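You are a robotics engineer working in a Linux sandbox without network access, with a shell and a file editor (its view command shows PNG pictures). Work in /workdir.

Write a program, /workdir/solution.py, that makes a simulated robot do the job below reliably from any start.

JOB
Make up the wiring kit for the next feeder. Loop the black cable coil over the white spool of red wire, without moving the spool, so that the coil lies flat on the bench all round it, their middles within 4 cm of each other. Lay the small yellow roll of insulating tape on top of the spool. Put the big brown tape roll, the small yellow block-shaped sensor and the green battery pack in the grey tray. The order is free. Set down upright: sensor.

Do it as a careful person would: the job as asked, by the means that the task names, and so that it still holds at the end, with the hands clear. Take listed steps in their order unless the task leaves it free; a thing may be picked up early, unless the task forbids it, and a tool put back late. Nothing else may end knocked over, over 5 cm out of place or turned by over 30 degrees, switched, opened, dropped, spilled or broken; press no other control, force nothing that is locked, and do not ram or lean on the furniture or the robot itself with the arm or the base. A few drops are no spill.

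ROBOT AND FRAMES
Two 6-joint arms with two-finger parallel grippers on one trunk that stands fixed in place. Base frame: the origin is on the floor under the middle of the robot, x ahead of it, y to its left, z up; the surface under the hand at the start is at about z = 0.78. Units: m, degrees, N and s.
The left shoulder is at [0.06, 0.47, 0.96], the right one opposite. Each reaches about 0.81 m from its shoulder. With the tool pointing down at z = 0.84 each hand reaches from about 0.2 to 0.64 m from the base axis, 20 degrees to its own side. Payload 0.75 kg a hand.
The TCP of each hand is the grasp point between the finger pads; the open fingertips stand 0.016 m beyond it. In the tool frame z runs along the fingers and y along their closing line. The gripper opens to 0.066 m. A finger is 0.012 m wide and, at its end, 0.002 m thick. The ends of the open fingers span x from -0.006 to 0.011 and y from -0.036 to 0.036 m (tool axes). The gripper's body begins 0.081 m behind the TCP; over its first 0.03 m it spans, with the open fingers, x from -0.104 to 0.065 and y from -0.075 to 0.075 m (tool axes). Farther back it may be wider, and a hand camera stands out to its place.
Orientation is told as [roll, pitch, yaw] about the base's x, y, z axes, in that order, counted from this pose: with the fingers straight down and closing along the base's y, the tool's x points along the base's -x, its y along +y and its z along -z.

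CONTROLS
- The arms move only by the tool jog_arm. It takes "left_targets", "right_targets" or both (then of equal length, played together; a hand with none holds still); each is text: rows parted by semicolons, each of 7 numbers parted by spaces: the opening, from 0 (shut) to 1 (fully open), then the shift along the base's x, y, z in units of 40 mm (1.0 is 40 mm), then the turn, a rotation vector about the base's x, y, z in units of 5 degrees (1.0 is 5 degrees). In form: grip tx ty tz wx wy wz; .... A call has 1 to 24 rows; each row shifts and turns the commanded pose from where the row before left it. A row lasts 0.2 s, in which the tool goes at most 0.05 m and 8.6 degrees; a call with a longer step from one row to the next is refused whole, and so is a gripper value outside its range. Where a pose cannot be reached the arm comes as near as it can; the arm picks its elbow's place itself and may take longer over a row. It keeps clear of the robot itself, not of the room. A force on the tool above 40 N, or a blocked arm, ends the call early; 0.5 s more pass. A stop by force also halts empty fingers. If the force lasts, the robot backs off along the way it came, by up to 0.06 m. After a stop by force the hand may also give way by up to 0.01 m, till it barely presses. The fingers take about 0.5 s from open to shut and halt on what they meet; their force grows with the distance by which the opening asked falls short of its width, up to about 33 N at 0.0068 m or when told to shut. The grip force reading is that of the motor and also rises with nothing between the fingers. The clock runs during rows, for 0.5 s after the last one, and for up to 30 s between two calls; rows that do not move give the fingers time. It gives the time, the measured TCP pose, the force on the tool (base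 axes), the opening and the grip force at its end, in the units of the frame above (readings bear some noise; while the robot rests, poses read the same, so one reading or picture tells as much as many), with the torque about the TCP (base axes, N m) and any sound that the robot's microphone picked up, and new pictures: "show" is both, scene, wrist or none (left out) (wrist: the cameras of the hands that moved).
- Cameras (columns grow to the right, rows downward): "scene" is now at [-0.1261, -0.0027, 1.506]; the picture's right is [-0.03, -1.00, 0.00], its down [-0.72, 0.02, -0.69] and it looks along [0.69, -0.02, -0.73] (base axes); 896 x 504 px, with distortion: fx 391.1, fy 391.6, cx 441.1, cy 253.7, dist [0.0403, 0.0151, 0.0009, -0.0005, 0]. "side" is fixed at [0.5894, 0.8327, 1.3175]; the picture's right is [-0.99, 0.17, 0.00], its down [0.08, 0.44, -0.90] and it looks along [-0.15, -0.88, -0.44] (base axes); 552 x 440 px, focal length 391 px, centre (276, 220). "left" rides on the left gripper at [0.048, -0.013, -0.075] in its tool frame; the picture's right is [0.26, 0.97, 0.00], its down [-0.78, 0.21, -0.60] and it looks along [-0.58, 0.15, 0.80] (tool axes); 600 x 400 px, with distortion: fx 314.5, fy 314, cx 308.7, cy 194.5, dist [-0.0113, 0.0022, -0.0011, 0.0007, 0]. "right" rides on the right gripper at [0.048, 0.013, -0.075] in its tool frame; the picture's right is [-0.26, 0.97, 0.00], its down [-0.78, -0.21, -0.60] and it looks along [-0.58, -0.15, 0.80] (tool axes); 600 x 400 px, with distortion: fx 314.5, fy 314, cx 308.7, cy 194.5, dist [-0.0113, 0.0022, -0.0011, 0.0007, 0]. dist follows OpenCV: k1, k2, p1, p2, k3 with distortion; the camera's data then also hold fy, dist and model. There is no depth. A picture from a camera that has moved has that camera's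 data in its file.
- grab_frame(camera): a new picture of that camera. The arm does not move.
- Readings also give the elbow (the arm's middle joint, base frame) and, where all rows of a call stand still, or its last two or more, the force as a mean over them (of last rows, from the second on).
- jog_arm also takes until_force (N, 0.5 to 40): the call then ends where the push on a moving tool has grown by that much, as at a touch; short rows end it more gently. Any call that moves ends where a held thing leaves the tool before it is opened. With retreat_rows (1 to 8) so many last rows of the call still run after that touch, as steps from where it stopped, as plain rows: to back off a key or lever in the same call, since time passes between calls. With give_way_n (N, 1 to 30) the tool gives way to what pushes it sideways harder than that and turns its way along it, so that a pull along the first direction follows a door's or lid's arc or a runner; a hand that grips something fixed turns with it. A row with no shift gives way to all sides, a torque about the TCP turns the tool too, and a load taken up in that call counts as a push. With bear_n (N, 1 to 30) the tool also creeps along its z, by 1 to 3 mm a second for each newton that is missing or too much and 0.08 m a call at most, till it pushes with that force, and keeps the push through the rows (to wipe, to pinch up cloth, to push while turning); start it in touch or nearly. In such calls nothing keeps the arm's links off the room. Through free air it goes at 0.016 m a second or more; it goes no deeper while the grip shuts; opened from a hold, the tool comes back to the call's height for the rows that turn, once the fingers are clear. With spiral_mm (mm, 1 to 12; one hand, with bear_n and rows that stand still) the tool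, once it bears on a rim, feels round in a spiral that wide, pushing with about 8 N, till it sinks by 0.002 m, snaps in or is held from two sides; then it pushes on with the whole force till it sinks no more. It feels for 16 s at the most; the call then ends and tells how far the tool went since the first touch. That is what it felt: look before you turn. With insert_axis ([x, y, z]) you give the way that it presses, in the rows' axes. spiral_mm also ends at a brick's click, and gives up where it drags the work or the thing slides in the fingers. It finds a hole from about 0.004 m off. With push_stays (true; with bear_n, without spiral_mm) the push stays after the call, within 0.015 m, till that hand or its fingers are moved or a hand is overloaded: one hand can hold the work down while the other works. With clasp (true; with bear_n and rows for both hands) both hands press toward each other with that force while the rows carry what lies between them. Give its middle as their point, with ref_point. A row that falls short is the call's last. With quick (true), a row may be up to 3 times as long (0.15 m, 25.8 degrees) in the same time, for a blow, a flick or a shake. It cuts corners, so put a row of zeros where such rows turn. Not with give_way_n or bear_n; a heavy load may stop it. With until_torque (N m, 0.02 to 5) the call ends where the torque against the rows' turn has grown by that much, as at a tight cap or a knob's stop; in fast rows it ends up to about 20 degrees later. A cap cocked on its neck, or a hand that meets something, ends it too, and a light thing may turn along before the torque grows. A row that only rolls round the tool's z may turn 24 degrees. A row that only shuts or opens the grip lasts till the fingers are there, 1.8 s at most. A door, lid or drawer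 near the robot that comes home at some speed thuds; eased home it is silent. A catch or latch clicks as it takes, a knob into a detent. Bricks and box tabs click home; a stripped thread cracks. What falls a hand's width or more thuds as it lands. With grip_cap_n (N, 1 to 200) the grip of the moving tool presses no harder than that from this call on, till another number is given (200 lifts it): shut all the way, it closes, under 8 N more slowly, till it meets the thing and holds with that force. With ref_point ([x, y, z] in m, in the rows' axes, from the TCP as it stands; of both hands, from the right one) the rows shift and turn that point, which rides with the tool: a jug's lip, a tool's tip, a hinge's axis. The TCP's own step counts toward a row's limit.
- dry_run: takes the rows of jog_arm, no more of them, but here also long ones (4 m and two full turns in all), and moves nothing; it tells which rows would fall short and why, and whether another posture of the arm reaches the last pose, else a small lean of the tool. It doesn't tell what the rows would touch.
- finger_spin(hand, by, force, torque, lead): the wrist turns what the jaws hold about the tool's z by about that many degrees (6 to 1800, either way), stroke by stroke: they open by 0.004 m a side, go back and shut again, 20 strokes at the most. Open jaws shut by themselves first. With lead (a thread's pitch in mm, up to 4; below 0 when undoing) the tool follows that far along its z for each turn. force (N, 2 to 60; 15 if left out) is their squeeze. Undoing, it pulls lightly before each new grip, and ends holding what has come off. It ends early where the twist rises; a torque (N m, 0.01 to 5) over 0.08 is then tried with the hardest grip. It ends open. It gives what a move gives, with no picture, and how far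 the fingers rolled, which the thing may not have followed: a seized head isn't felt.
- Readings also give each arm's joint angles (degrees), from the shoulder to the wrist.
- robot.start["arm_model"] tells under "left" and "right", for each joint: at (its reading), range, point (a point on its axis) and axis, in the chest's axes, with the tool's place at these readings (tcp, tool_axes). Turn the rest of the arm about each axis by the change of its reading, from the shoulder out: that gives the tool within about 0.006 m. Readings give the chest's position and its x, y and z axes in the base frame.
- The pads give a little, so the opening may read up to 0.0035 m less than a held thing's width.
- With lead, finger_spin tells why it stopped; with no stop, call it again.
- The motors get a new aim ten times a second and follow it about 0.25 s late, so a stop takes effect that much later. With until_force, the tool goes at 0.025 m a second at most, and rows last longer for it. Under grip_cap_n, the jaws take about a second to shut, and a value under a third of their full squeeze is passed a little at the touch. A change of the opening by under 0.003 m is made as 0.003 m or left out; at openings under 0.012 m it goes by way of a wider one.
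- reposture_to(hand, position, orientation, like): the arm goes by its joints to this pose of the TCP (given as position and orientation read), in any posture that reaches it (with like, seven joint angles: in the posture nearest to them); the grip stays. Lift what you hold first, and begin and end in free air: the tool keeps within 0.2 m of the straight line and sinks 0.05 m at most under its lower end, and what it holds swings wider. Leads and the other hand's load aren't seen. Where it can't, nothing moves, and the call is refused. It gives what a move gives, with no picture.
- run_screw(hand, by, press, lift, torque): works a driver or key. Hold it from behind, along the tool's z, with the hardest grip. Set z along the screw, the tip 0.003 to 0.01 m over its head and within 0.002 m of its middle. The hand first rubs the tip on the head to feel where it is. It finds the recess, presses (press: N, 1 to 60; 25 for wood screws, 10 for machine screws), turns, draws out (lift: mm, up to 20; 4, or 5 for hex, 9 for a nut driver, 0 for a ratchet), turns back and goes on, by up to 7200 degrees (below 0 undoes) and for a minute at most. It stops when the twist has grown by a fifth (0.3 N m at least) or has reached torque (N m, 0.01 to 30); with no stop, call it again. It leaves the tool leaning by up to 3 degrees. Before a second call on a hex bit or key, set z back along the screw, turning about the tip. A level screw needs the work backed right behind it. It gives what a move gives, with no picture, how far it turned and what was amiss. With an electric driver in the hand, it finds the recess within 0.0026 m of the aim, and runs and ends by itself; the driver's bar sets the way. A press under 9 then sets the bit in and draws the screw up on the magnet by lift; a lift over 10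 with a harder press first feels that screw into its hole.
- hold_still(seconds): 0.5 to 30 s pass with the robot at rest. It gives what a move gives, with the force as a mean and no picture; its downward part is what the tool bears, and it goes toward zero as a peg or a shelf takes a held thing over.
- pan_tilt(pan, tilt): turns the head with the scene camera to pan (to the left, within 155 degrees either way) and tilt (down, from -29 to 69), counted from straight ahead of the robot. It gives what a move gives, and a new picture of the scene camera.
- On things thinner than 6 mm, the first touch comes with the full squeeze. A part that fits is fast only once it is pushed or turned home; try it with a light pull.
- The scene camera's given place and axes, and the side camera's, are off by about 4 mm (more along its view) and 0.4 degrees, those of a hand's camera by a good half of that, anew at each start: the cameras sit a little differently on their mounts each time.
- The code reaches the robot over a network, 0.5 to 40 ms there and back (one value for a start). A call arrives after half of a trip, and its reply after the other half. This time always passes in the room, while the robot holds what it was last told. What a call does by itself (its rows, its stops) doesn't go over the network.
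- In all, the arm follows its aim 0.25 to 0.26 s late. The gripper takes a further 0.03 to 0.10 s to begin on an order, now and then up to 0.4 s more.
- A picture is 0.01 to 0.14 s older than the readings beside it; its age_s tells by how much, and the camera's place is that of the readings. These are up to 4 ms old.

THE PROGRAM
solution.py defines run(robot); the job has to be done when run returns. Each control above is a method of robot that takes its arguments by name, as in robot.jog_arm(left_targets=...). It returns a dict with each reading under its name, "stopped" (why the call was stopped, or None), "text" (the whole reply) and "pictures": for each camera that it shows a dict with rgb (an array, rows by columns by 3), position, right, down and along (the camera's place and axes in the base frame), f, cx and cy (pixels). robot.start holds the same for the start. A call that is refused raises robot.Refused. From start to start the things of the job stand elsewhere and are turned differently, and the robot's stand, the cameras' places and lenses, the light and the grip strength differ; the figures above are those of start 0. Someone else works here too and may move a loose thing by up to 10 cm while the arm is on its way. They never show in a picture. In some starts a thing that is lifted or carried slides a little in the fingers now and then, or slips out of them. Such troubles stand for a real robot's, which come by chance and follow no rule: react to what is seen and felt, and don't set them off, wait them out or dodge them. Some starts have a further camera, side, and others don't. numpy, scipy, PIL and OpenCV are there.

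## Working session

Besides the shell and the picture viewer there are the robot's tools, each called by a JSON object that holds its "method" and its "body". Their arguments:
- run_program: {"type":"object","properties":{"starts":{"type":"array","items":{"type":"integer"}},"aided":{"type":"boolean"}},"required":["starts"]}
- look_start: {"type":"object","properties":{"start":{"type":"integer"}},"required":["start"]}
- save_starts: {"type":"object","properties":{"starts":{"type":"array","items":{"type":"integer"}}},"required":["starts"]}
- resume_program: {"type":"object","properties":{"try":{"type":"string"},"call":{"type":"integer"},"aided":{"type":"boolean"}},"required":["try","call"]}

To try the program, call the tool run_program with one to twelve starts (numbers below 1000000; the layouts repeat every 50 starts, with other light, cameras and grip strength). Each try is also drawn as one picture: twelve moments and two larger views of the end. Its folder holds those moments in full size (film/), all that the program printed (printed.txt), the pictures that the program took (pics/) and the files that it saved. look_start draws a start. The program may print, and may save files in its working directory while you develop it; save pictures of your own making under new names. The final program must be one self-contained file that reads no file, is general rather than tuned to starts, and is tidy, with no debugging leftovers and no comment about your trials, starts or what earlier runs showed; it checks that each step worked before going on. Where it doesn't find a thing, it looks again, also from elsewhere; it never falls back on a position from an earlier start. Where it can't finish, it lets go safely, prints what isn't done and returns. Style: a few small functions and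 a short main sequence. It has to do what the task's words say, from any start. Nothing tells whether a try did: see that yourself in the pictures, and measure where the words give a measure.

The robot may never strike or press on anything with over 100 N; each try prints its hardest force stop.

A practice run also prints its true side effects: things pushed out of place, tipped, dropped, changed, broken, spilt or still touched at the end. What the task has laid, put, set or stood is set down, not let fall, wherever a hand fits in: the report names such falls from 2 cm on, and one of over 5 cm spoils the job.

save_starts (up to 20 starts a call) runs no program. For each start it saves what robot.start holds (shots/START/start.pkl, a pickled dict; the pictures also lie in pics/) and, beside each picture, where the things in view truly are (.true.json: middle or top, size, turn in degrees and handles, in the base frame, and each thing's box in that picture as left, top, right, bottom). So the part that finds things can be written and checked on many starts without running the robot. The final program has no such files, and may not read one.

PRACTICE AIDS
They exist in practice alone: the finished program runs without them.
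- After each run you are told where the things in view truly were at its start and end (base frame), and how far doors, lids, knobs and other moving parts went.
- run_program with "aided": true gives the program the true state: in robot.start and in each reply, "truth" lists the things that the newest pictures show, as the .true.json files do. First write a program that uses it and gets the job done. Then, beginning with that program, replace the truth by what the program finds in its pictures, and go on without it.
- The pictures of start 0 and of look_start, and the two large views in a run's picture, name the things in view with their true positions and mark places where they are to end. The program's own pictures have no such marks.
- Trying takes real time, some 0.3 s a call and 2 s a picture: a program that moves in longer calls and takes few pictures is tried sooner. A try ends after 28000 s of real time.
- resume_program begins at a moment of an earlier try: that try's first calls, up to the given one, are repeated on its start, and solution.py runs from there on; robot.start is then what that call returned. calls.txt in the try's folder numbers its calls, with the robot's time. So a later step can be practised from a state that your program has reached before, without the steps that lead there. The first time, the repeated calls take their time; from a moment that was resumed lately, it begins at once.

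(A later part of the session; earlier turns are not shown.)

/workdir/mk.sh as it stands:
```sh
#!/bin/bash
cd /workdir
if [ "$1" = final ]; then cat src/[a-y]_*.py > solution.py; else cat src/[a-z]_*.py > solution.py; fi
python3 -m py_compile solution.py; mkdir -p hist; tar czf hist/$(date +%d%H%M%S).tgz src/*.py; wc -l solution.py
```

```bash
cd /workdir; for s in 25 23; do echo == $s; grep -A40 Traceback runs/018_start$s/out.txt | cut -c1-200; done; cat sm.py; cat src/z_dev.py; cat x2.py
```

```text
== 25
Traceback (most recent call last):
  File "solution.py", line 1617, in run
    try: _run(_Robot(robot))
         ~~~~^^^^^^^^^^^^^^^
  File "solution.py", line 1544, in run
    if not job.step():
           ~~~~~~~~^^
  File "solution.py", line 1510, in step
    self.survey()
    ~~~~~~~~~~~^^
  File "solution.py", line 1569, in g
    r=fn(*a,**k)
  File "solution.py", line 1466, in survey
    qualities[name] = max(qualities[name], find(world, view, name, max(qualities[name], FAIR_MATCH)))
                                           ~~~~^^^^^^^^^^^^^^^^^^^^^^^^^^^^^^^^^^^^^^^^^^^^^^^^^^^^^
  File "solution.py", line 1570, in g
    if after: after(r,*a,**k)
              ~~~~~^^^^^^^^^^
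TypeError: _tr() takes 4 positional arguments but 5 were given

cpu 18 calls 7 looks 0
== 23
Traceback (most recent call last):
  File "solution.py", line 1617, in run
    try: _run(_Robot(robot))
         ~~~~^^^^^^^^^^^^^^^
  File "solution.py", line 1544, in run
    if not job.step():
           ~~~~~~~~^^
  File "solution.py", line 1510, in step
    self.survey()
    ~~~~~~~~~~~^^
  File "solution.py", line 1569, in g
    r=fn(*a,**k)
  File "solution.py", line 1466, in survey
    qualities[name] = max(qualities[name], find(world, view, name, max(qualities[name], FAIR_MATCH)))
                                           ~~~~^^^^^^^^^^^^^^^^^^^^^^^^^^^^^^^^^^^^^^^^^^^^^^^^^^^^^
  File "solution.py", line 1570, in g
    if after: after(r,*a,**k)
              ~~~~~^^^^^^^^^^
TypeError: _tr() takes 4 positional arguments but 5 were given

cpu 39 calls 83 looks 18
import sys,glob,re
def summ(d):
    out=[]; worst=0
    for l in open(d+'/out.txt'):
        l=l.strip()
        if l.startswith('PLAN'):
            a=l.split(); out.append(f"| {a[1]} "+(f'{a[2][0]}{a[4]} t{a[6]}' if len(a)>3 else 'none'))
        elif re.match(r'L\d+ ',l):
            n=l.split()[0]
            for m in re.findall(r'[a-z]{4}@.\*?:(?:moved|gone|found)[^ ]*(?: tilt [^ ]*)?',l):
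                if 'found' in m and n=='L0' and float(m.split('found')[1][:4])>.4: continue
                out.append(n+':'+m)
            held=re.findall(r'[a-z]{4}@.\*:[^ ]*?(e\([^)]*\))',l)
            if held: last=held[-1]
        elif l.startswith('shut'): out.append('w'+l.split()[3])
        elif l.startswith('goal'):
            if 'coil' in l: out.append('sag'+l.split('sag')[1].split()[0])
        elif l.startswith('let go'):
            a=l.split(); out.append(f"down[{locals().get('last','')} low{a[5]} t{a[7]}]")
        elif l.startswith('move'):
            a=re.findall(r'-?\d+\.\d*',l)
            if max(abs(float(x)) for x in a[1:4])>max(6,2500*float(a[0])): out.append('{'+l.split()[1]+' miss '+' '.join(a[1:4])+'}')
        elif l.startswith('!!'): out.append('!!'+re.sub(r'stopped in row \d+ | \(the readings.*|; the commanded.*one','',l[2:])[:110].replace('the force on the tool passed its limit at','F').replace(' hand)',')'))
        elif 'arm stopped' in l: pass
        else: out.append('<'+l[:150].replace('Setback: ','').replace(' is not where it was','')+'>')
    return ' '.join(out)
for a in sys.argv[1:]:
    for d in sorted(glob.glob(f'/workdir/runs/{a}*')): print('==',d.split('/')[-1],summ(d))


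# ================= development logger
import sys, pickle, time, traceback, copy
NAMES={'coil':'tied cable coil','spool':'wire spool','tape':'insulating tape','roll':'tape roll','sensor':'new photo sensor','battery':'driver battery','tray':'parts tray','stamp':'rubber stamp'}
LOG=[]; CALLS=[0]; _out=[None]
def say(*a): print(*a,file=_out[0],flush=True)
def _truth(world,name):
    a=[t for t in world.reply.get('truth',[]) if t['name']==NAMES[name] and 'centre' in t]
    return a[0] if a else None
def _err(world,name):
    a=_truth(world,name)
    if not a or name not in world.poses: return ''
    p=world.pose(name); c=apply(p,np.array([[0,0,BULKS[name][4]/2]]))[0]; e=np.round((c-a['centre'])*1000).astype(int)
    return f"e({e[0]},{e[1]},{e[2]}"+('' if name in ROUND else f",{wrapped(yaw_of(p)-a['yaw'],180):.0f}d")+(f" tilt {tilt_of(p):.0f}/{a['tilt']}" if a['tilt'] or tilt_of(p)>1.5 else '')+')'
_line=[]
def _wrap(fn,after=None,before=None):
    def g(*a,**k):
        if before: before(*a,**k)
        r=fn(*a,**k)
        if after: after(r,*a,**k)
        return r
    return g
_q=[0,0]
def _note(r,*a): _q[:]=r.match,r.shown
likeliest=_wrap(likeliest,lambda r,*a:_note(r[0])); best_anywhere=_wrap(best_anywhere,_note); World.learn=_wrap(World.learn,_note)
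def _tr(r,world,view,name):
    if r!='hidden': _line.append(f"{name[:4]}@{view.name[0]}{'*' if world.holders.get(name) else ''}:{'' if r=='there' else r if isinstance(r,str) else 'found'}{_q[0]:.2f}/{_q[1]:.1f}"+(_err(world,name) if view.name!='scene' or r!='there' or world.holders.get(name) else ''))
track=_wrap(track,_tr); track_held=_wrap(track_held,_tr); find=_wrap(find,_tr)
def _snap(world):
    return {k:(v if k=='reply' else copy.deepcopy(v)) for k,v in world.__dict__.items()}
def _flush(tag,world):
    say(f"  L{len(LOG)} c{CALLS[0]} t{world.reply['time']:.0f} {tag}",' '.join(_line)); _line.clear(); LOG.append((_pre[0],_snap(world)))
_pre=[None]
Arm.take_pictures=_wrap(Arm.take_pictures,lambda r,arm:_pre.__setitem__(0,_snap(arm.world)))
look=_wrap(look,lambda r,arm,*a:_flush(arm.side[0],arm.world))
Job.survey=_wrap(Job.survey,lambda r,j,*a:_flush('survey',j.world),lambda j,*a:_pre.__setitem__(0,_snap(j.world)))
def _cr(r,arm,*a,**k): say(f'    goal c{CALLS[0]} {arm.load} held',(inverse(arm.tool)@arm.world.pose(arm.load))[:3,3].round(3),'sag',round(180-tilt_of(r@inverse(arm.world.pose(arm.load))@arm.tool)),'q',joints_for(arm.side,arm.tool).round(),'z',r[2,3].round(3))
carry=_wrap(carry,_cr)
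def _pl(r,job):
    name,p=r
    if np.isfinite(p.cost):
        t=p.goal@p.grasp; say(f'PLAN {name} {p.side} cost {p.cost:.1f} tilt {(180-tilt_of(t))*-np.sign(t[2,0]):.0f} w {p.width:.3f} q',joints_for(p.side,t).round(),'goal',p.goal[:3,3].round(3))
    else: say('PLAN',name,'none')
Job.choose=_wrap(Job.choose,_pl)
def _mv(r,arm,goal,tolerance=.002,*a,**k):
    if arm.miss(goal)>tolerance*1.5 or VERBOSE:
        s=step_between(within_reach(arm.side,goal),arm.tool); say(f'    move c{CALLS[0]} tol {tolerance} miss',(s[:3]*1000).round(1),np.degrees(s[3:]).round(1),'F',arm.world.reply[arm.side+'_contact_force'])
VERBOSE=False
Arm.move=_wrap(Arm.move,_mv)
Arm.set_opening=_wrap(Arm.set_opening,lambda r,arm,o:say(f'    shut c{CALLS[0]} width',arm.world.width(arm.side),arm.world.reply[arm.side+'_grasp_force']) if o==0 else None)
let_go=_wrap(let_go,None,lambda arm:say(f'    let go c{CALLS[0]} {arm.load} lowest {1000*(apply(arm.world.pose(arm.load),SHAPES[arm.load].corners)[:,2].min()-support_level(arm.world,arm.load,arm.world.pose(arm.load))):.1f} tilt {tilt_of(arm.world.pose(arm.load)):.1f} F',arm.world.reply[arm.side+'_contact_force'],arm.world.width(arm.side)))
TRACE=[]; ARMS={}
Arm.__init__=_wrap(Arm.__init__,lambda r,arm,*a:ARMS.__setitem__(arm.side,arm))
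class _Robot:
    def __init__(self,robot): self.r=robot; self.start=robot.start; self.Refused=robot.Refused
    def __getattr__(self,k):
        def f(**a):
            CALLS[0]+=1; r=getattr(self.r,k)(**a)
            for s in SIDES:
                if s+'_targets' in a and s in ARMS: TRACE.append((CALLS[0],s,joints_for(s,read_pose(r,s)),ARMS[s].aim.copy(),r[s+'_contact_force'],ARMS[s].load,r[s+'_gripper_width'],bool(r.get('stopped'))))
            if r.get('stopped') or any(w in r.get('text','') for w in ('short','thud','sound')): say('    !!',CALLS[0],r.get('stopped'),[l for l in r['text'].split('\n') if any(w in l for w in ('short','thud','sound'))])
            return r
        return f
_run=run
def run(robot):
    _out[0]=sys.stdout=open('out.txt','w'); t=time.process_time()
    try: _run(_Robot(robot))
    except Exception: say(traceback.format_exc())
    say('cpu',round(time.process_time()-t),'calls',CALLS[0],'looks',len(LOG))
    for pair in LOG:
        for d in pair:
            for p in d['reply'].get('pictures',{}).values():
                if isinstance(p['rgb'],np.ndarray) and p['rgb'].ndim==3: p['rgb']=cv2.imencode('.png',p['rgb'])[1]
    pickle.dump(TRACE,open('trace.pkl','wb')); pickle.dump(LOG,open('log.pkl','wb'))
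_carry=carry; DROPPED=set()
def carry(arm,*a,**k):
    name=arm.load
    if name not in DROPPED and name in ('sensor','battery','tape','roll','coil'):
        DROPPED.add(name); rng=np.random.default_rng(int(abs(arm.tool[0,3])*1e6))
        goal=plan_setting_down(arm,False); hover=arm.raised(shifted(goal@inverse(arm.world.pose(name))@arm.tool,UP*.065))
        k=rng.choice([0,.3,.6,1]) if name in KIT else rng.choice([0,.3]); st=step_between(arm.tool,hover)*k; st[3:]+=rng.normal(size=3)*[.25,.25,0]*(name in BOXES)
        arm.travel(stepped(arm.tool,st),.01); say('DROP',name,k,'c',CALLS[0])
        try: arm.set_opening(arm.world.width(arm.side)+.02)
        except Setback: pass
        arm.set_opening(0); raise Setback('dropped on purpose')
    return _carry(arm,*a,**k)
```

```bash
cd /workdir; sed -i 's/^def _tr(r,world,view,name):/def _tr(r,world,view,name,*a):/' src/z_dev.py; ./mk.sh; cat p1.py; export OMP_NUM_THREADS=1; time python3 p1.py 2>&1 | cut -c1-250
```

```text
1624 solution.py
from dev import *
import sys,os
exec(os.environ.get('X',''))
def layout_of(s):
    T=things(s); return {n:tpose(T[NAMES[n]]) for n in SHAPES if NAMES[n] in T}
def desc(n,p):
    if not np.isfinite(p.cost): return f'{n[:4]} ---'
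    t=p.goal@p.grasp; return f'{n[:4]} {p.side[0]} {p.cost:.1f} t{np.degrees(np.arccos(-t[2,2].clip(-1,1)))*-np.sign(t[2,0]+1e-9):.0f}'
def one(s):
    w=layout_of(s); out=[]; t=time.time()
    if 'tray' not in w: return f'{s} no tray'
    home=w['tray']; tr=float(tray_trouble(w,home))
    if tr>1.5:
        p=plan_move(w,'tray',tray_shift_goals(w))
        if np.isfinite(p.cost): w['tray']=p.goal; out.append(f'[{tr:.0f}] tray {apart(p.goal,home)*1000:.0f}mm {wrapped(yaw_of(p.goal)-yaw_of(home)):.0f}d')
        else: out.append('tray ---')
    for n in os.environ.get('ORDER','tape coil roll sensor battery').split():
        for k in range(3):
            p=best_route(w,n,plan_move); out.append(desc(n,p))
            if not np.isfinite(p.cost): break
            w[n]=p.goal
            if is_in_place(w,n) or n=='coil' and apart(p.goal,w['spool'])<.03: break
    return f'{s} '+' | '.join(o for o in out if 'tray' in o or '---' in o or float(o.split()[2])>float(os.environ.get('TH',4)))+(f' ({time.time()-t:.0f}s)' if s<2 else '')
if __name__=='__main__':
    from multiprocessing import Pool
    with Pool(2) as P: print('; '.join(l for l in P.imap(one,[int(a) for a in sys.argv[1:]] or range(40)) if len(l)>3))
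0 [27] tray 18mm -10d (7s); 1  (6s); 2 [2] tray 18mm -10d; 3 [24] tray 39mm 20d | roll l 4.2 t48 | batt ---; 4 [11] tray 11mm 5d; 5 [6] tray 14mm 0d; 7 [2] tray 21mm 0d; 9 [2] tray 18mm -5d | batt l 4.7 t-30; 10 batt l 6.1 t45; 12 [11] tray 39mm 15d;
real	2m12.173s
user	4m4.045s
sys	0m13.041s
```

```bash
cd /workdir; python3 sm.py 018_start20 018_start24 | sed 's/down\[[^]]*\]/down/g' | fold -w 250
```

```text
== 018_start20 | tape r1.5 t-0 w0.0131 <DROP tape 0.0 c 17> !! 18 None ['heard: thud'] w0.0 <dropped on purpose> L5:tape@s:found0.67/1.0e(-1,2,1) | tape r1.3 t-0 w0.0135 down | coil r2.8 t-0 w0.0503 L17:coil@s*:moved0.62/0.5e(-4,-1,0 tilt 9/12) <DROP
 coil 0.0 c 75> w0.0 <dropped on purpose> L18:coil@s:found0.74/1.0e(-6,3,-1) | coil r2.8 t-0 w0.05 L22:coil@s*:moved0.76/0.5e(-3,1,-4 tilt 8/8) sag16 down | roll l2.1 t28 w0.0141 <DROP roll 0.3 c 135> !! 136 None ['heard: thud'] w0.0 <dropped on purp
ose> L31:roll@s:found0.69/1.0e(-3,-2,0) | roll l2.0 t28 w0.0133 down | sensor l1.5 t7 w0.0188 <DROP sensor 1.0 c 192> w0.0 <dropped on purpose> L44:sens@s:found0.51/0.7e(-8,-2,8,1d tilt 0/90) | battery l2.5 t15 w0.0445 <DROP battery 0.3 c 213> !! 214
 None ['heard: thud'] w0.0 <dropped on purpose> L49:batt@s:found0.46/1.0e(2,-1,0,-3d tilt 90/93) | battery l3.3 t15 w0.0479 down L57:sens@l:moved0.57/0.7e(-1,-2,1,-0d tilt 90/90) | None none | None none <Not done: the sensor is not upright in the tra
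y> <cpu 162 calls 263 looks 59>
== 018_start24 | tape r2.0 t10 w0.0138 <DROP tape 0.0 c 20> w0.0 <dropped on purpose> L5:tape@s:found0.70/1.0e(1,1,1) | tape r2.0 t-10 w0.0136 down | coil r2.8 t-0 L15:coil@s:moved0.68/0.5e(-1,-5,-2) <the coil (moved)> | coil r1.6 t-8 w0.0504 <DROP c
oil 0.0 c 85> w0.0 <dropped on purpose> L20:coil@s:found0.67/1.0e(-1,-3,-2) | coil r2.7 t-8 w0.0506 sag11 down | roll l1.3 t10 w0.0113 <DROP roll 0.6 c 145> w0.0 <dropped on purpose> L33:roll@s:found0.66/0.9e(-1,1,1) | sensor l1.3 t15 w0.0389 <DROP s
ensor 0.3 c 166> !! 167 None ['heard: thud'] w0.0 <dropped on purpose> L38:sens@s:found0.70/1.0e(-1,1,0,-1d tilt 90/90) | battery l1.8 t23 w0.0444 <DROP battery 0.6 c 186> w0.0 <dropped on purpose> <Traceback (most recent call last):> <File "solution
.py", line 1617, in run> <try: _run(_Robot(robot))> <~~~~^^^^^^^^^^^^^^^> <File "solution.py", line 1544, in run> <if not job.step():> <~~~~~~~~^^> <File "solution.py", line 1510, in step> <self.survey()> <~~~~~~~~~~~^^> <File "solution.py", line 156
9, in g> <r=fn(*a,**k)> <File "solution.py", line 1466, in survey> <qualities[name] = max(qualities[name], find(world, view, name, max(qualities[name], FAIR_MATCH)))> <~~~~^^^^^^^^^^^^^^^^^^^^^^^^^^^^^^^^^^^^^^^^^^^^^^^^^^^^^> <File "solution.py", li
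ne 1570, in g> <if after: after(r,*a,**k)> <~~~~~^^^^^^^^^^> <TypeError: _tr() takes 4 positional arguments but 5 were given> <> <cpu 107 calls 196 looks 43>
```

{"method": "run_program", "body": {"starts": [3,10,16,19,22,25,27,28,29,31], "aided": true}}

```text
start 3: the program ran to its end; ended at 508 s after 239 calls; force stops 7, the hardest at 42 N; side effects: none; picture: runs/019_start3/film.png
truly, at the start (base frame, m): tied cable coil middle [0.486, -0.355, 0.805], turned 179.0 degrees; assembly bench near end top [0.6, -0.25, 0.78], turned 180.0 degrees; insulating tape middle [0.274, -0.302, 0.789], turned -19.0 degrees; wire spool middle [0.377, -0.156, 0.812], turned 180.0 degrees; tape roll middle [0.318, 0.106, 0.804], turned -86.0 degrees; parts tray top [0.611, -0.043, 0.784], turned 17.0 degrees; new photo sensor middle [0.274, 0.278, 0.797], turned -123.0 degrees; driver battery middle [0.463, 0.303, 0.804], turned 154.0 degrees; rubber stamp middle [0.4, 0.4, 0.819], turned 180.0 degrees; parts tray middle [0.611, -0.043, 0.795], turned 17.0 degrees
truly, at the end (base frame, m): tied cable coil middle [0.379, -0.16, 0.805], turned 162.0 degrees; assembly bench near end top [0.6, -0.25, 0.78], turned 180.0 degrees; insulating tape middle [0.377, -0.155, 0.853], turned -9.0 degrees; wire spool middle [0.377, -0.156, 0.812], turned 180.0 degrees; tape roll middle [0.32, 0.105, 0.804], turned -87.0 degrees; parts tray top [0.578, -0.02, 0.784], turned 37.0 degrees; new photo sensor middle [0.519, -0.028, 0.8], turned -52.0 degrees; driver battery middle [0.463, 0.303, 0.804], turned 154.0 degrees; test feeder plug middle [0.4, -0.65, 0.828], turned 180.0 degrees; ink pad middle [0.36, 0.57, 0.788], turned 180.0 degrees; rubber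 stamp middle [0.4, 0.4, 0.819], turned 180.0 degrees; test feeder outfeed shaft middle [0.454, -0.877, 0.896], turned to 0.0 degrees (shut 0.0, open 360.0); test feeder outfeed shaft middle [0.489, -0.877, 0.913], turned to 0.0 degrees (shut 0.0, open 360.0); test feeder outfeed shaft middle [0.525, -0.877, 0.931], turned to 0.0 degrees (shut 0.0, open 360.0); test record pad middle [0.62, 0.59, 0.783], turned 180.0 degrees; test record pad middle [0.62, 0.45, 0.783], turned 180.0 degrees
truly, parts that move: test feeder gate slides from 0 (shut) to 8 (open) mm: 3.7 at the start, 3.7 to 3.7 on the way, 3.7 at the end; test feeder gate knob turns from 0 (shut) to 180 (open) degrees: 90 at the start, 90 to 90 on the way, 90 at the end; test feeder outfeed shaft turns from 0 (shut) to 360 (open) degrees: 0 at the start, 0 to 0 on the way, 0 at the end; test feeder outfeed shaft turns from 0 (shut) to 360 (open) degrees: 0 at the start, 0 to 0 on the way, 0 at the end; test feeder outfeed shaft turns from 0 (shut) to 360 (open) degrees: 0 at the start, 0 to 0 on the way, 0 at the end; test feeder outfeed shaft turns from 0 (shut) to 360 (open) degrees: 0 at the start, 0 to 0 on the way, 0 at the end; test feeder outfeed shaft turns from 0 (shut) to 360 (open) degrees: 0 at the start, 0 to 0 on the way, 0 at the end; test feeder outfeed shaft turns from 0 (shut) to 360 (open) degrees: 0 at the start, 0 to 0 on the way, 0 at the end

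start 10: the program ran to its end; ended at 390 s after 194 calls; force stops 0; side effects: none; picture: runs/019_start10/film.png
truly, at the start (base frame, m): tied cable coil middle [0.4, -0.42, 0.805], turned -180.0 degrees; assembly bench near end top [0.6, -0.25, 0.78], turned -180.0 degrees; insulating tape middle [0.368, -0.238, 0.789], turned 25.0 degrees; wire spool middle [0.495, -0.209, 0.812], turned -180.0 degrees; tape roll middle [0.381, 0.056, 0.804], turned 86.0 degrees; parts tray top [0.577, 0.023, 0.784], turned -132.0 degrees; new photo sensor middle [0.277, 0.169, 0.797], turned -128.0 degrees; driver battery middle [0.3, 0.296, 0.804], turned 50.0 degrees; parts tray middle [0.577, 0.023, 0.795], turned -132.0 degrees; rubber stamp middle [0.4, 0.4, 0.819], turned -180.0 degrees; pliers middle [0.649, 0.308, 0.788], turned 180.0 degrees
truly, at the end (base frame, m): tied cable coil middle [0.49, -0.209, 0.805], turned -120.0 degrees; assembly bench near end top [0.6, -0.25, 0.78], turned -180.0 degrees; insulating tape middle [0.498, -0.209, 0.853], turned 12.0 degrees; wire spool middle [0.495, -0.209, 0.812], turned -180.0 degrees; tape roll middle [0.595, 0.054, 0.807], turned 138.0 degrees; parts tray top [0.577, 0.023, 0.784], turned -131.0 degrees; new photo sensor middle [0.514, 0.016, 0.8], turned -133.0 degrees; driver battery middle [0.552, -0.03, 0.807], turned -26.0 degrees; test feeder plug middle [0.4, -0.65, 0.828], turned -180.0 degrees; ink pad middle [0.36, 0.57, 0.788], turned -180.0 degrees; rubber stamp middle [0.4, 0.4, 0.819], turned -180.0 degrees; test feeder outfeed shaft middle [0.454, -0.877, 0.896], turned to 0.0 degrees (shut 0.0, open 360.0); test feeder outfeed shaft middle [0.489, -0.877, 0.913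], turned to 0.0 degrees (shut 0.0, open 360.0); test feeder outfeed shaft middle [0.526, -0.877, 0.931], turned to 0.0 degrees (shut 0.0, open 360.0); test feeder outfeed shaft middle [0.561, -0.877, 0.949], turned to 0.0 degrees (shut 0.0, open 360.0); test record pad middle [0.62, 0.59, 0.783], turned -180.0 degrees
truly, parts that move: test feeder outfeed shaft turns from 0 (shut) to 360 (open) degrees: 0 at the start, 0 to 0 on the way, 0 at the end; test feeder outfeed shaft turns from 0 (shut) to 360 (open) degrees: 0 at the start, 0 to 0 on the way, 0 at the end; test feeder gate slides from 0 (shut) to 8 (open) mm: 3.7 at the start, 3.7 to 3.7 on the way, 3.7 at the end; test feeder outfeed shaft turns from 0 (shut) to 360 (open) degrees: 0 at the start, 0 to 0 on the way, 0 at the end; test feeder outfeed shaft turns from 0 (shut) to 360 (open) degrees: 0 at the start, 0 to 0 on the way, 0 at the end

start 16: the program ran to its end; ended at 406 s after 177 calls; force stops 0; side effects: none; picture: runs/019_start16/film.png
truly, at the start (base frame, m): tied cable coil middle [0.436, -0.285, 0.805], turned -1.0 degrees; assembly bench near end top [0.6, -0.2, 0.78], turned 180.0 degrees; insulating tape middle [0.251, -0.259, 0.789], turned 123.0 degrees; wire spool middle [0.54, -0.086, 0.812], turned 180.0 degrees; tape roll middle [0.285, 0.115, 0.804], turned -165.0 degrees; parts tray top [0.589, 0.144, 0.784], turned -176.0 degrees; new photo sensor middle [0.255, 0.298, 0.797], turned -160.0 degrees; driver battery middle [0.385, 0.225, 0.804], turned 91.0 degrees; rubber stamp middle [0.4, 0.45, 0.819], turned 180.0 degrees; parts tray middle [0.589, 0.144, 0.795], turned -176.0 degrees
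truly, at the end (base frame, m): tied cable coil middle [0.54, -0.089, 0.805], turned -5.0 degrees; assembly bench near end top [0.6, -0.2, 0.78], turned 180.0 degrees; insulating tape middle [0.538, -0.086, 0.853], turned 52.0 degrees; wire spool middle [0.54, -0.086, 0.812], turned 180.0 degrees; tape roll middle [0.617, 0.147, 0.807], turned -117.0 degrees; parts tray top [0.589, 0.144, 0.784], turned -176.0 degrees; new photo sensor middle [0.532, 0.182, 0.8], turned -177.0 degrees; driver battery middle [0.525, 0.129, 0.807], turned 94.0 degrees; test feeder plug middle [0.4, -0.6, 0.828], turned 180.0 degrees; rubber stamp middle [0.4, 0.45, 0.819], turned 180.0 degrees; ink pad middle [0.36, 0.62, 0.788], turned 180.0 degrees; test feeder outfeed shaft middle [0.454, -0.827, 0.896], turned to 0.0 degrees (shut 0.0, open 360.0); test feeder outfeed shaft middle [0.489, -0.827, 0.913], turned to 0.0 degrees (shut 0.0, open 360.0); test feeder outfeed shaft middle [0.525, -0.827, 0.931], turned to 0.0 degrees (shut 0.0, open 360.0); test feeder outfeed shaft middle [0.561, -0.827, 0.949], turned to 0.0 degrees (shut 0.0, open 360.0); test feeder gate middle [0.574, -0.827, 1.171], slid to 0.0037 (shut 0.0, open 0.008)
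truly, parts that move: test feeder outfeed shaft turns from 0 (shut) to 360 (open) degrees: 0 at the start, 0 to 0 on the way, 0 at the end; test feeder gate slides from 0 (shut) to 8 (open) mm: 3.7 at the start, 3.7 to 3.7 on the way, 3.7 at the end; test feeder outfeed shaft turns from 0 (shut) to 360 (open) degrees: 0 at the start, 0 to 0 on the way, 0 at the end; test feeder outfeed shaft turns from 0 (shut) to 360 (open) degrees: 0 at the start, 0 to 0 on the way, 0 at the end; test feeder outfeed shaft turns from 0 (shut) to 360 (open) degrees: 0 at the start, 0 to 0 on the way, 0 at the end; test feeder outfeed shaft turns from 0 (shut) to 360 (open) degrees: 0 at the start, 0 to 0 on the way, 0 at the end

start 19: the program ran to its end; ended at 401 s after 196 calls; force stops 0; side effects: none; picture: runs/019_start19/film.png
truly, at the start (base frame, m): tied cable coil middle [0.417, -0.354, 0.805], turned 2.0 degrees; assembly bench near end top [0.6, -0.2, 0.78], turned 180.0 degrees; insulating tape middle [0.254, -0.093, 0.789], turned -177.0 degrees; wire spool middle [0.515, -0.137, 0.812], turned 180.0 degrees; tape roll middle [0.285, 0.135, 0.804], turned 116.0 degrees; parts tray top [0.562, 0.132, 0.784], turned -100.0 degrees; new photo sensor middle [0.407, 0.283, 0.797], turned 90.0 degrees; driver battery middle [0.309, 0.305, 0.804], turned 161.0 degrees; parts tray middle [0.562, 0.132, 0.795], turned -100.0 degrees; rubber stamp middle [0.4, 0.45, 0.819], turned 180.0 degrees; pliers middle [0.649, 0.357, 0.788], turned 180.0 degrees
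truly, at the end (base frame, m): tied cable coil middle [0.517, -0.14, 0.805], turned 34.0 degrees; assembly bench near end top [0.6, -0.2, 0.78], turned 180.0 degrees; insulating tape middle [0.515, -0.137, 0.853], turned 136.0 degrees; wire spool middle [0.515, -0.137, 0.812], turned 180.0 degrees; tape roll middle [0.553, 0.097, 0.807], turned 133.0 degrees; parts tray top [0.562, 0.132, 0.784], turned -100.0 degrees; new photo sensor middle [0.529, 0.19, 0.8], turned 80.0 degrees; driver battery middle [0.585, 0.188, 0.807], turned 170.0 degrees; test feeder plug middle [0.4, -0.6, 0.828], turned 180.0 degrees; rubber stamp middle [0.4, 0.45, 0.819], turned 180.0 degrees; ink pad middle [0.36, 0.62, 0.788], turned 180.0 degrees; test feeder outfeed shaft middle [0.454, -0.827, 0.896], turned to 0.0 degrees (shut 0.0, open 360.0); test feeder outfeed shaft middle [0.489, -0.827, 0.913], turned to 0.0 degrees (shut 0.0, open 360.0); test feeder outfeed shaft middle [0.525, -0.827, 0.931], turned to 0.0 degrees (shut 0.0, open 360.0); test feeder outfeed shaft middle [0.561, -0.827, 0.949], turned to 0.0 degrees (shut 0.0, open 360.0); test feeder gate knob middle [0.55, -0.858, 1.138], turned to 90.0 degrees (shut 0.0, open 180.0)
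truly, parts that move: test feeder outfeed shaft turns from 0 (shut) to 360 (open) degrees: 0 at the start, 0 to 0 on the way, 0 at the end; test feeder gate slides from 0 (shut) to 8 (open) mm: 3.7 at the start, 3.7 to 3.7 on the way, 3.7 at the end; test feeder outfeed shaft turns from 0 (shut) to 360 (open) degrees: 0 at the start, 0 to 0 on the way, 0 at the end; test feeder outfeed shaft turns from 0 (shut) to 360 (open) degrees: 0 at the start, 0 to 0 on the way, 0 at the end; test feeder outfeed shaft turns from 0 (shut) to 360 (open) degrees: 0 at the start, 0 to 0 on the way, 0 at the end; test feeder outfeed shaft turns from 0 (shut) to 360 (open) degrees: 0 at the start, 0 to 0 on the way, 0 at the end; test feeder gate knob turns from 0 (shut) to 180 (open) degrees: 90 at the start, 90 to 90 on the way, 90 at the end; test feeder outfeed shaft turns from 0 (shut) to 360 (open) degrees: 0 at the start, 0 to 0 on the way, 0 at the end

start 22: the program ran to its end; ended at 463 s after 197 calls; force stops 0; side effects: none; picture: runs/019_start22/film.png
truly, at the start (base frame, m): tied cable coil middle [0.508, -0.381, 0.805], turned -1.0 degrees; assembly bench near end top [0.6, -0.2, 0.78], turned -180.0 degrees; insulating tape middle [0.306, -0.094, 0.789], turned -103.0 degrees; wire spool middle [0.484, -0.144, 0.812], turned -180.0 degrees; tape roll middle [0.356, 0.149, 0.804], turned 9.0 degrees; parts tray top [0.578, 0.018, 0.784], turned -163.0 degrees; new photo sensor middle [0.215, 0.219, 0.797], turned -20.0 degrees; driver battery middle [0.298, 0.416, 0.804], turned 117.0 degrees; rubber stamp middle [0.4, 0.45, 0.819], turned -180.0 degrees; parts tray middle [0.578, 0.018, 0.795], turned -163.0 degrees
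truly, at the end (base frame, m): tied cable coil middle [0.489, -0.147, 0.805], turned 29.0 degrees; assembly bench near end top [0.6, -0.2, 0.78], turned -180.0 degrees; insulating tape middle [0.487, -0.142, 0.853], turned -118.0 degrees; wire spool middle [0.485, -0.143, 0.812], turned 180.0 degrees; tape roll middle [0.592, 0.067, 0.807], turned 76.0 degrees; parts tray top [0.565, 0.058, 0.784], turned -179.0 degrees; new photo sensor middle [0.504, 0.093, 0.8], turned -164.0 degrees; driver battery middle [0.509, 0.038, 0.807], turned 107.0 degrees; test feeder plug middle [0.4, -0.6, 0.828], turned -180.0 degrees; rubber stamp middle [0.4, 0.45, 0.819], turned -180.0 degrees; ink pad middle [0.36, 0.62, 0.788], turned -180.0 degrees; test feeder outfeed shaft middle [0.454, -0.827, 0.896], turned to 0.0 degrees (shut 0.0, open 360.0); test feeder outfeed shaft middle [0.489, -0.827, 0.913], turned to 0.0 degrees (shut 0.0, open 360.0); test feeder outfeed shaft middle [0.526, -0.827, 0.931], turned to 0.0 degrees (shut 0.0, open 360.0); test feeder outfeed shaft middle [0.561, -0.827, 0.949], turned to 0.0 degrees (shut 0.0, open 360.0); test feeder gate middle [0.574, -0.827, 1.171], slid to 0.0037 (shut 0.0, open 0.008)
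truly, parts that move: test feeder outfeed shaft turns from 0 (shut) to 360 (open) degrees: 0 at the start, 0 to 0 on the way, 0 at the end; test feeder gate knob turns from 0 (shut) to 180 (open) degrees: 90 at the start, 90 to 90 on the way, 90 at the end; test feeder gate slides from 0 (shut) to 8 (open) mm: 3.7 at the start, 3.7 to 3.7 on the way, 3.7 at the end; test feeder outfeed shaft turns from 0 (shut) to 360 (open) degrees: 0 at the start, 0 to 0 on the way, 0 at the end; test feeder outfeed shaft turns from 0 (shut) to 360 (open) degrees: 0 at the start, 0 to 0 on the way, 0 at the end; test feeder outfeed shaft turns from 0 (shut) to 360 (open) degrees: 0 at the start, 0 to 0 on the way, 0 at the end; test feeder outfeed shaft turns from 0 (shut) to 360 (open) degrees: 0 at the start, 0 to 0 on the way, 0 at the end; test feeder outfeed shaft turns from 0 (shut) to 360 (open) degrees: 0 at the start, 0 to 0 on the way, 0 at the end

start 25: the program ran to its end; ended at 1229 s after 487 calls; force stops 4, the hardest at 40 N; side effects: insulating tape was let fall 4 cm into its place; picture: runs/019_start25/film.png
truly, at the start (base frame, m): tied cable coil middle [0.4, -0.27, 0.805], turned 180.0 degrees; assembly bench near end top [0.6, -0.1, 0.78], turned 180.0 degrees; insulating tape middle [0.294, -0.102, 0.789], turned 93.0 degrees; wire spool middle [0.495, 0.042, 0.812], turned 180.0 degrees; tape roll middle [0.36, 0.293, 0.804], turned 79.0 degrees; parts tray top [0.552, 0.223, 0.784], turned 3.0 degrees; new photo sensor middle [0.215, 0.234, 0.797], turned 52.0 degrees; driver battery middle [0.276, 0.41, 0.804], turned -54.0 degrees; rubber stamp middle [0.4, 0.55, 0.819], turned 180.0 degrees; parts tray middle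 [0.552, 0.223, 0.795], turned 3.0 degrees; pliers middle [0.649, 0.457, 0.788], turned 180.0 degrees; test record pad middle [0.62, 0.6, 0.783], turned 180.0 degrees
truly, at the end (base frame, m): tied cable coil middle [0.491, -0.177, 0.805], turned 100.0 degrees; assembly bench near end top [0.6, -0.1, 0.78], turned 180.0 degrees; insulating tape middle [0.234, 0.308, 0.789], turned 178.0 degrees; wire spool middle [0.491, 0.039, 0.812], turned -177.0 degrees; tape roll middle [0.593, 0.253, 0.807], turned 94.0 degrees; parts tray top [0.554, 0.252, 0.784], turned -3.0 degrees; new photo sensor middle [0.517, 0.294, 0.8], turned 178.0 degrees; driver battery middle [0.499, 0.232, 0.807], turned -92.0 degrees; test feeder plug middle [0.4, -0.5, 0.828], turned 180.0 degrees; rubber stamp middle [0.4, 0.55, 0.819], turned 180.0 degrees; test feeder outfeed shaft middle [0.454, -0.727, 0.896], turned to 0.0 degrees (shut 0.0, open 360.0); test feeder outfeed shaft middle [0.489, -0.727, 0.913], turned to 0.0 degrees (shut 0.0, open 360.0); test feeder outfeed shaft middle [0.525, -0.727, 0.931], turned to 0.0 degrees (shut 0.0, open 360.0); ink pad middle [0.36, 0.72, 0.788], turned 180.0 degrees; test feeder outfeed shaft middle [0.561, -0.727, 0.949], turned to 0.0 degrees (shut 0.0, open 360.0); test feeder gate knob middle [0.55, -0.758, 1.138], turned to 90.0 degrees (shut 0.0, open 180.0)
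truly, parts that move: test feeder outfeed shaft turns from 0 (shut) to 360 (open) degrees: 0 at the start, 0 to 0 on the way, 0 at the end; test feeder outfeed shaft turns from 0 (shut) to 360 (open) degrees: 0 at the start, 0 to 0 on the way, 0 at the end; test feeder outfeed shaft turns from 0 (shut) to 360 (open) degrees: 0 at the start, 0 to 0 on the way, 0 at the end; test feeder outfeed shaft turns from 0 (shut) to 360 (open) degrees: 0 at the start, 0 to 0 on the way, 0 at the end; test feeder gate slides from 0 (shut) to 8 (open) mm: 3.7 at the start, 3.7 to 3.7 on the way, 3.7 at the end; test feeder gate knob turns from 0 (shut) to 180 (open) degrees: 90 at the start, 90 to 90 on the way, 90 at the end; test feeder outfeed shaft turns from 0 (shut) to 360 (open) degrees: 0 at the start, 0 to 0 on the way, 0 at the end; test feeder outfeed shaft turns from 0 (shut) to 360 (open) degrees: 0 at the start, 0 to 0 on the way, 0 at the end

start 27: the program ran to its end; ended at 383 s after 173 calls; force stops 0; side effects: none; picture: runs/019_start27/film.png
truly, at the start (base frame, m): tied cable coil middle [0.4, -0.27, 0.805], turned 180.0 degrees; assembly bench near end top [0.6, -0.1, 0.78], turned 180.0 degrees; insulating tape middle [0.382, -0.097, 0.789], turned 142.0 degrees; wire spool middle [0.453, 0.028, 0.812], turned 180.0 degrees; tape roll middle [0.246, 0.132, 0.804], turned 64.0 degrees; parts tray top [0.643, 0.191, 0.784], turned 7.0 degrees; new photo sensor middle [0.28, 0.462, 0.797], turned -96.0 degrees; driver battery middle [0.505, 0.37, 0.804], turned -130.0 degrees; rubber stamp middle [0.4, 0.55, 0.819], turned 180.0 degrees; parts tray middle [0.643, 0.191, 0.795], turned 7.0 degrees
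truly, at the end (base frame, m): tied cable coil middle [0.45, 0.024, 0.805], turned -121.0 degrees; assembly bench near end top [0.6, -0.1, 0.78], turned 180.0 degrees; insulating tape middle [0.452, 0.03, 0.853], turned -169.0 degrees; wire spool middle [0.453, 0.028, 0.812], turned 180.0 degrees; tape roll middle [0.67, 0.205, 0.807], turned 179.0 degrees; parts tray top [0.643, 0.191, 0.784], turned 7.0 degrees; new photo sensor middle [0.583, 0.228, 0.8], turned 6.0 degrees; driver battery middle [0.591, 0.167, 0.807], turned 141.0 degrees; test feeder plug middle [0.4, -0.5, 0.828], turned 180.0 degrees; rubber stamp middle [0.4, 0.55, 0.819], turned 180.0 degrees; test feeder outfeed shaft middle [0.454, -0.727, 0.896], turned to 0.0 degrees (shut 0.0, open 360.0); test feeder outfeed shaft middle [0.489, -0.727, 0.913], turned to 0.0 degrees (shut 0.0, open 360.0); test feeder outfeed shaft middle [0.525, -0.727, 0.931], turned to 0.0 degrees (shut 0.0, open 360.0); test feeder gate knob middle [0.55, -0.758, 1.138], turned to 90.0 degrees (shut 0.0, open 180.0); test feeder outfeed shaft middle [0.561, -0.727, 0.949], turned to 0.0 degrees (shut 0.0, open 360.0); ink pad middle [0.36, 0.72, 0.788], turned 180.0 degrees
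truly, parts that move: test feeder outfeed shaft turns from 0 (shut) to 360 (open) degrees: 0 at the start, 0 to 0 on the way, 0 at the end; test feeder outfeed shaft turns from 0 (shut) to 360 (open) degrees: 0 at the start, 0 to 0 on the way, 0 at the end; test feeder outfeed shaft turns from 0 (shut) to 360 (open) degrees: 0 at the start, 0 to 0 on the way, 0 at the end; test feeder gate knob turns from 0 (shut) to 180 (open) degrees: 90 at the start, 90 to 90 on the way, 90 at the end; test feeder outfeed shaft turns from 0 (shut) to 360 (open) degrees: 0 at the start, 0 to 0 on the way, 0 at the end; test feeder outfeed shaft turns from 0 (shut) to 360 (open) degrees: 0 at the start, 0 to 0 on the way, 0 at the end; test feeder gate slides from 0 (shut) to 8 (open) mm: 3.7 at the start, 3.7 to 3.7 on the way, 3.7 at the end

start 28: the program ran to its end; ended at 584 s after 210 calls; force stops 0; side effects: none; picture: runs/019_start28/film.png
truly, at the start (base frame, m): tied cable coil middle [0.393, -0.377, 0.805], turned -148.0 degrees; assembly bench near end top [0.6, -0.25, 0.78], turned 180.0 degrees; insulating tape middle [0.256, -0.085, 0.789], turned 16.0 degrees; wire spool middle [0.521, -0.122, 0.812], turned 180.0 degrees; tape roll middle [0.432, 0.121, 0.804], turned -19.0 degrees; parts tray top [0.596, 0.159, 0.784], turned 84.0 degrees; new photo sensor middle [0.291, 0.163, 0.797], turned 175.0 degrees; driver battery middle [0.294, 0.327, 0.804], turned -58.0 degrees; rubber stamp middle [0.4, 0.4, 0.819], turned 180.0 degrees; parts tray middle [0.596, 0.159, 0.795], turned 84.0 degrees; pliers middle [0.649, 0.307, 0.788], turned 180.0 degrees; test record pad middle [0.62, 0.45, 0.783], turned 180.0 degrees
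truly, at the end (base frame, m): tied cable coil middle [0.527, -0.126, 0.805], turned -104.0 degrees; assembly bench near end top [0.6, -0.25, 0.78], turned 180.0 degrees; insulating tape middle [0.522, -0.122, 0.853], turned 1.0 degrees; wire spool middle [0.521, -0.122, 0.812], turned 180.0 degrees; tape roll middle [0.586, 0.124, 0.807], turned 10.0 degrees; parts tray top [0.596, 0.159, 0.784], turned 84.0 degrees; new photo sensor middle [0.559, 0.215, 0.8], turned -97.0 degrees; driver battery middle [0.615, 0.216, 0.807], turned -21.0 degrees; test feeder plug middle [0.4, -0.65, 0.828], turned 180.0 degrees; ink pad middle [0.36, 0.57, 0.788], turned 180.0 degrees; rubber stamp middle [0.4, 0.4, 0.819], turned 180.0 degrees; test feeder outfeed shaft middle [0.454, -0.877, 0.896], turned to 0.0 degrees (shut 0.0, open 360.0); test feeder outfeed shaft middle [0.489, -0.877, 0.913], turned to 0.0 degrees (shut 0.0, open 360.0); test feeder outfeed shaft middle [0.525, -0.877, 0.931], turned to 0.0 degrees (shut 0.0, open 360.0); test record pad middle [0.62, 0.59, 0.783], turned 180.0 degrees; test feeder outfeed shaft middle [0.561, -0.877, 0.949], turned to 0.0 degrees (shut 0.0, open 360.0)
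truly, parts that move: test feeder outfeed shaft turns from 0 (shut) to 360 (open) degrees: 0 at the start, 0 to 0 on the way, 0 at the end; test feeder outfeed shaft turns from 0 (shut) to 360 (open) degrees: 0 at the start, 0 to 0 on the way, 0 at the end; test feeder outfeed shaft turns from 0 (shut) to 360 (open) degrees: 0 at the start, 0 to 0 on the way, 0 at the end; test feeder outfeed shaft turns from 0 (shut) to 360 (open) degrees: 0 at the start, 0 to 0 on the way, 0 at the end; test feeder outfeed shaft turns from 0 (shut) to 360 (open) degrees: 0 at the start, 0 to 0 on the way, 0 at the end; test feeder gate slides from 0 (shut) to 8 (open) mm: 3.7 at the start, 3.7 to 3.7 on the way, 3.7 at the end

start 29: the program ran to its end; ended at 354 s after 177 calls; force stops 0; side effects: none; picture: runs/019_start29/film.png
truly, at the start (base frame, m): tied cable coil middle [0.415, -0.316, 0.805], turned -101.0 degrees; assembly bench near end top [0.65, -0.15, 0.78], turned 180.0 degrees; insulating tape middle [0.331, -0.039, 0.789], turned -155.0 degrees; wire spool middle [0.496, -0.031, 0.812], turned 180.0 degrees; tape roll middle [0.311, 0.187, 0.804], turned 129.0 degrees; parts tray top [0.656, 0.082, 0.784], turned -100.0 degrees; new photo sensor middle [0.462, 0.206, 0.797], turned -179.0 degrees; driver battery middle [0.541, 0.28, 0.804], turned 70.0 degrees; parts tray middle [0.656, 0.082, 0.795], turned -100.0 degrees
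truly, at the end (base frame, m): tied cable coil middle [0.487, -0.032, 0.805], turned -75.0 degrees; assembly bench near end top [0.65, -0.15, 0.78], turned 180.0 degrees; insulating tape middle [0.497, -0.031, 0.853], turned -166.0 degrees; wire spool middle [0.496, -0.031, 0.812], turned 180.0 degrees; tape roll middle [0.648, 0.093, 0.807], turned 31.0 degrees; parts tray top [0.66, 0.115, 0.784], turned -82.0 degrees; new photo sensor middle [0.619, 0.169, 0.8], turned -172.0 degrees; driver battery middle [0.541, 0.28, 0.804], turned 70.0 degrees; test feeder plug middle [0.45, -0.55, 0.828], turned 180.0 degrees; rubber stamp middle [0.45, 0.5, 0.819], turned 180.0 degrees; ink pad middle [0.41, 0.67, 0.788], turned 180.0 degrees; test feeder outfeed shaft middle [0.504, -0.777, 0.896], turned to 0.0 degrees (shut 0.0, open 360.0); test feeder outfeed shaft middle [0.539, -0.777, 0.913], turned to 0.0 degrees (shut 0.0, open 360.0); test feeder outfeed shaft middle [0.575, -0.777, 0.931], turned to 0.0 degrees (shut 0.0, open 360.0); test feeder gate knob middle [0.6, -0.808, 1.138], turned to 90.0 degrees (shut 0.0, open 180.0); test feeder outfeed shaft middle [0.611, -0.777, 0.949], turned to 0.0 degrees (shut 0.0, open 360.0)
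truly, parts that move: test feeder outfeed shaft turns from 0 (shut) to 360 (open) degrees: 0 at the start, 0 to 0 on the way, 0 at the end; test feeder outfeed shaft turns from 0 (shut) to 360 (open) degrees: 0 at the start, 0 to 0 on the way, 0 at the end; test feeder gate knob turns from 0 (shut) to 180 (open) degrees: 90 at the start, 90 to 90 on the way, 90 at the end; test feeder gate slides from 0 (shut) to 8 (open) mm: 3.7 at the start, 3.7 to 3.7 on the way, 3.7 at the end; test feeder outfeed shaft turns from 0 (shut) to 360 (open) degrees: 0 at the start, 0 to 0 on the way, 0 at the end; test feeder outfeed shaft turns from 0 (shut) to 360 (open) degrees: 0 at the start, 0 to 0 on the way, 0 at the end; test feeder outfeed shaft turns from 0 (shut) to 360 (open) degrees: 0 at the start, 0 to 0 on the way, 0 at the end

start 31: the program ran to its end; ended at 513 s after 187 calls; force stops 0; side effects: none; picture: runs/019_start31/film.png
truly, at the start (base frame, m): tied cable coil middle [0.398, -0.383, 0.805], turned 177.0 degrees; assembly bench near end top [0.6, -0.2, 0.78], turned 180.0 degrees; insulating tape middle [0.254, -0.189, 0.789], turned -127.0 degrees; wire spool middle [0.415, -0.177, 0.812], turned 180.0 degrees; tape roll middle [0.298, 0.183, 0.804], turned 129.0 degrees; parts tray top [0.637, 0.061, 0.784], turned -106.0 degrees; new photo sensor middle [0.243, 0.335, 0.797], turned 57.0 degrees; driver battery middle [0.313, 0.321, 0.804], turned -97.0 degrees; rubber stamp middle [0.4, 0.45, 0.819], turned 180.0 degrees; parts tray middle [0.637, 0.061, 0.795], turned -106.0 degrees
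truly, at the end (base frame, m): tied cable coil middle [0.417, -0.179, 0.805], turned 180.0 degrees; assembly bench near end top [0.6, -0.2, 0.78], turned 180.0 degrees; insulating tape middle [0.416, -0.177, 0.853], turned -138.0 degrees; wire spool middle [0.415, -0.177, 0.812], turned 180.0 degrees; tape roll middle [0.585, 0.054, 0.807], turned 111.0 degrees; parts tray top [0.608, 0.082, 0.784], turned -112.0 degrees; new photo sensor middle [0.595, 0.148, 0.8], turned -98.0 degrees; driver battery middle [0.649, 0.122, 0.807], turned 128.0 degrees; test feeder plug middle [0.4, -0.6, 0.828], turned 180.0 degrees; rubber stamp middle [0.4, 0.45, 0.819], turned 180.0 degrees; ink pad middle [0.36, 0.62, 0.788], turned 180.0 degrees; test feeder outfeed shaft middle [0.454, -0.827, 0.896], turned to 0.0 degrees (shut 0.0, open 360.0); test feeder outfeed shaft middle [0.489, -0.827, 0.913], turned to 0.0 degrees (shut 0.0, open 360.0); test feeder outfeed shaft middle [0.525, -0.827, 0.931], turned to 0.0 degrees (shut 0.0, open 360.0); test feeder outfeed shaft middle [0.561, -0.827, 0.949], turned to 0.0 degrees (shut 0.0, open 360.0); test feeder gate knob middle [0.55, -0.858, 1.138], turned to 90.0 degrees (shut 0.0, open 180.0)
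truly, parts that move: test feeder outfeed shaft turns from 0 (shut) to 360 (open) degrees: 0 at the start, 0 to 0 on the way, 0 at the end; test feeder gate knob turns from 0 (shut) to 180 (open) degrees: 90 at the start, 90 to 90 on the way, 90 at the end; test feeder gate slides from 0 (shut) to 8 (open) mm: 3.7 at the start, 3.7 to 3.7 on the way, 3.7 at the end; test feeder outfeed shaft turns from 0 (shut) to 360 (open) degrees: 0 at the start, 0 to 0 on the way, 0 at the end; test feeder outfeed shaft turns from 0 (shut) to 360 (open) degrees: 0 at the start, 0 to 0 on the way, 0 at the end; test feeder outfeed shaft turns from 0 (shut) to 360 (open) degrees: 0 at the start, 0 to 0 on the way, 0 at the end; test feeder outfeed shaft turns from 0 (shut) to 360 (open) degrees: 0 at the start, 0 to 0 on the way, 0 at the end; test feeder outfeed shaft turns from 0 (shut) to 360 (open) degrees: 0 at the start, 0 to 0 on the way, 0 at the end
```

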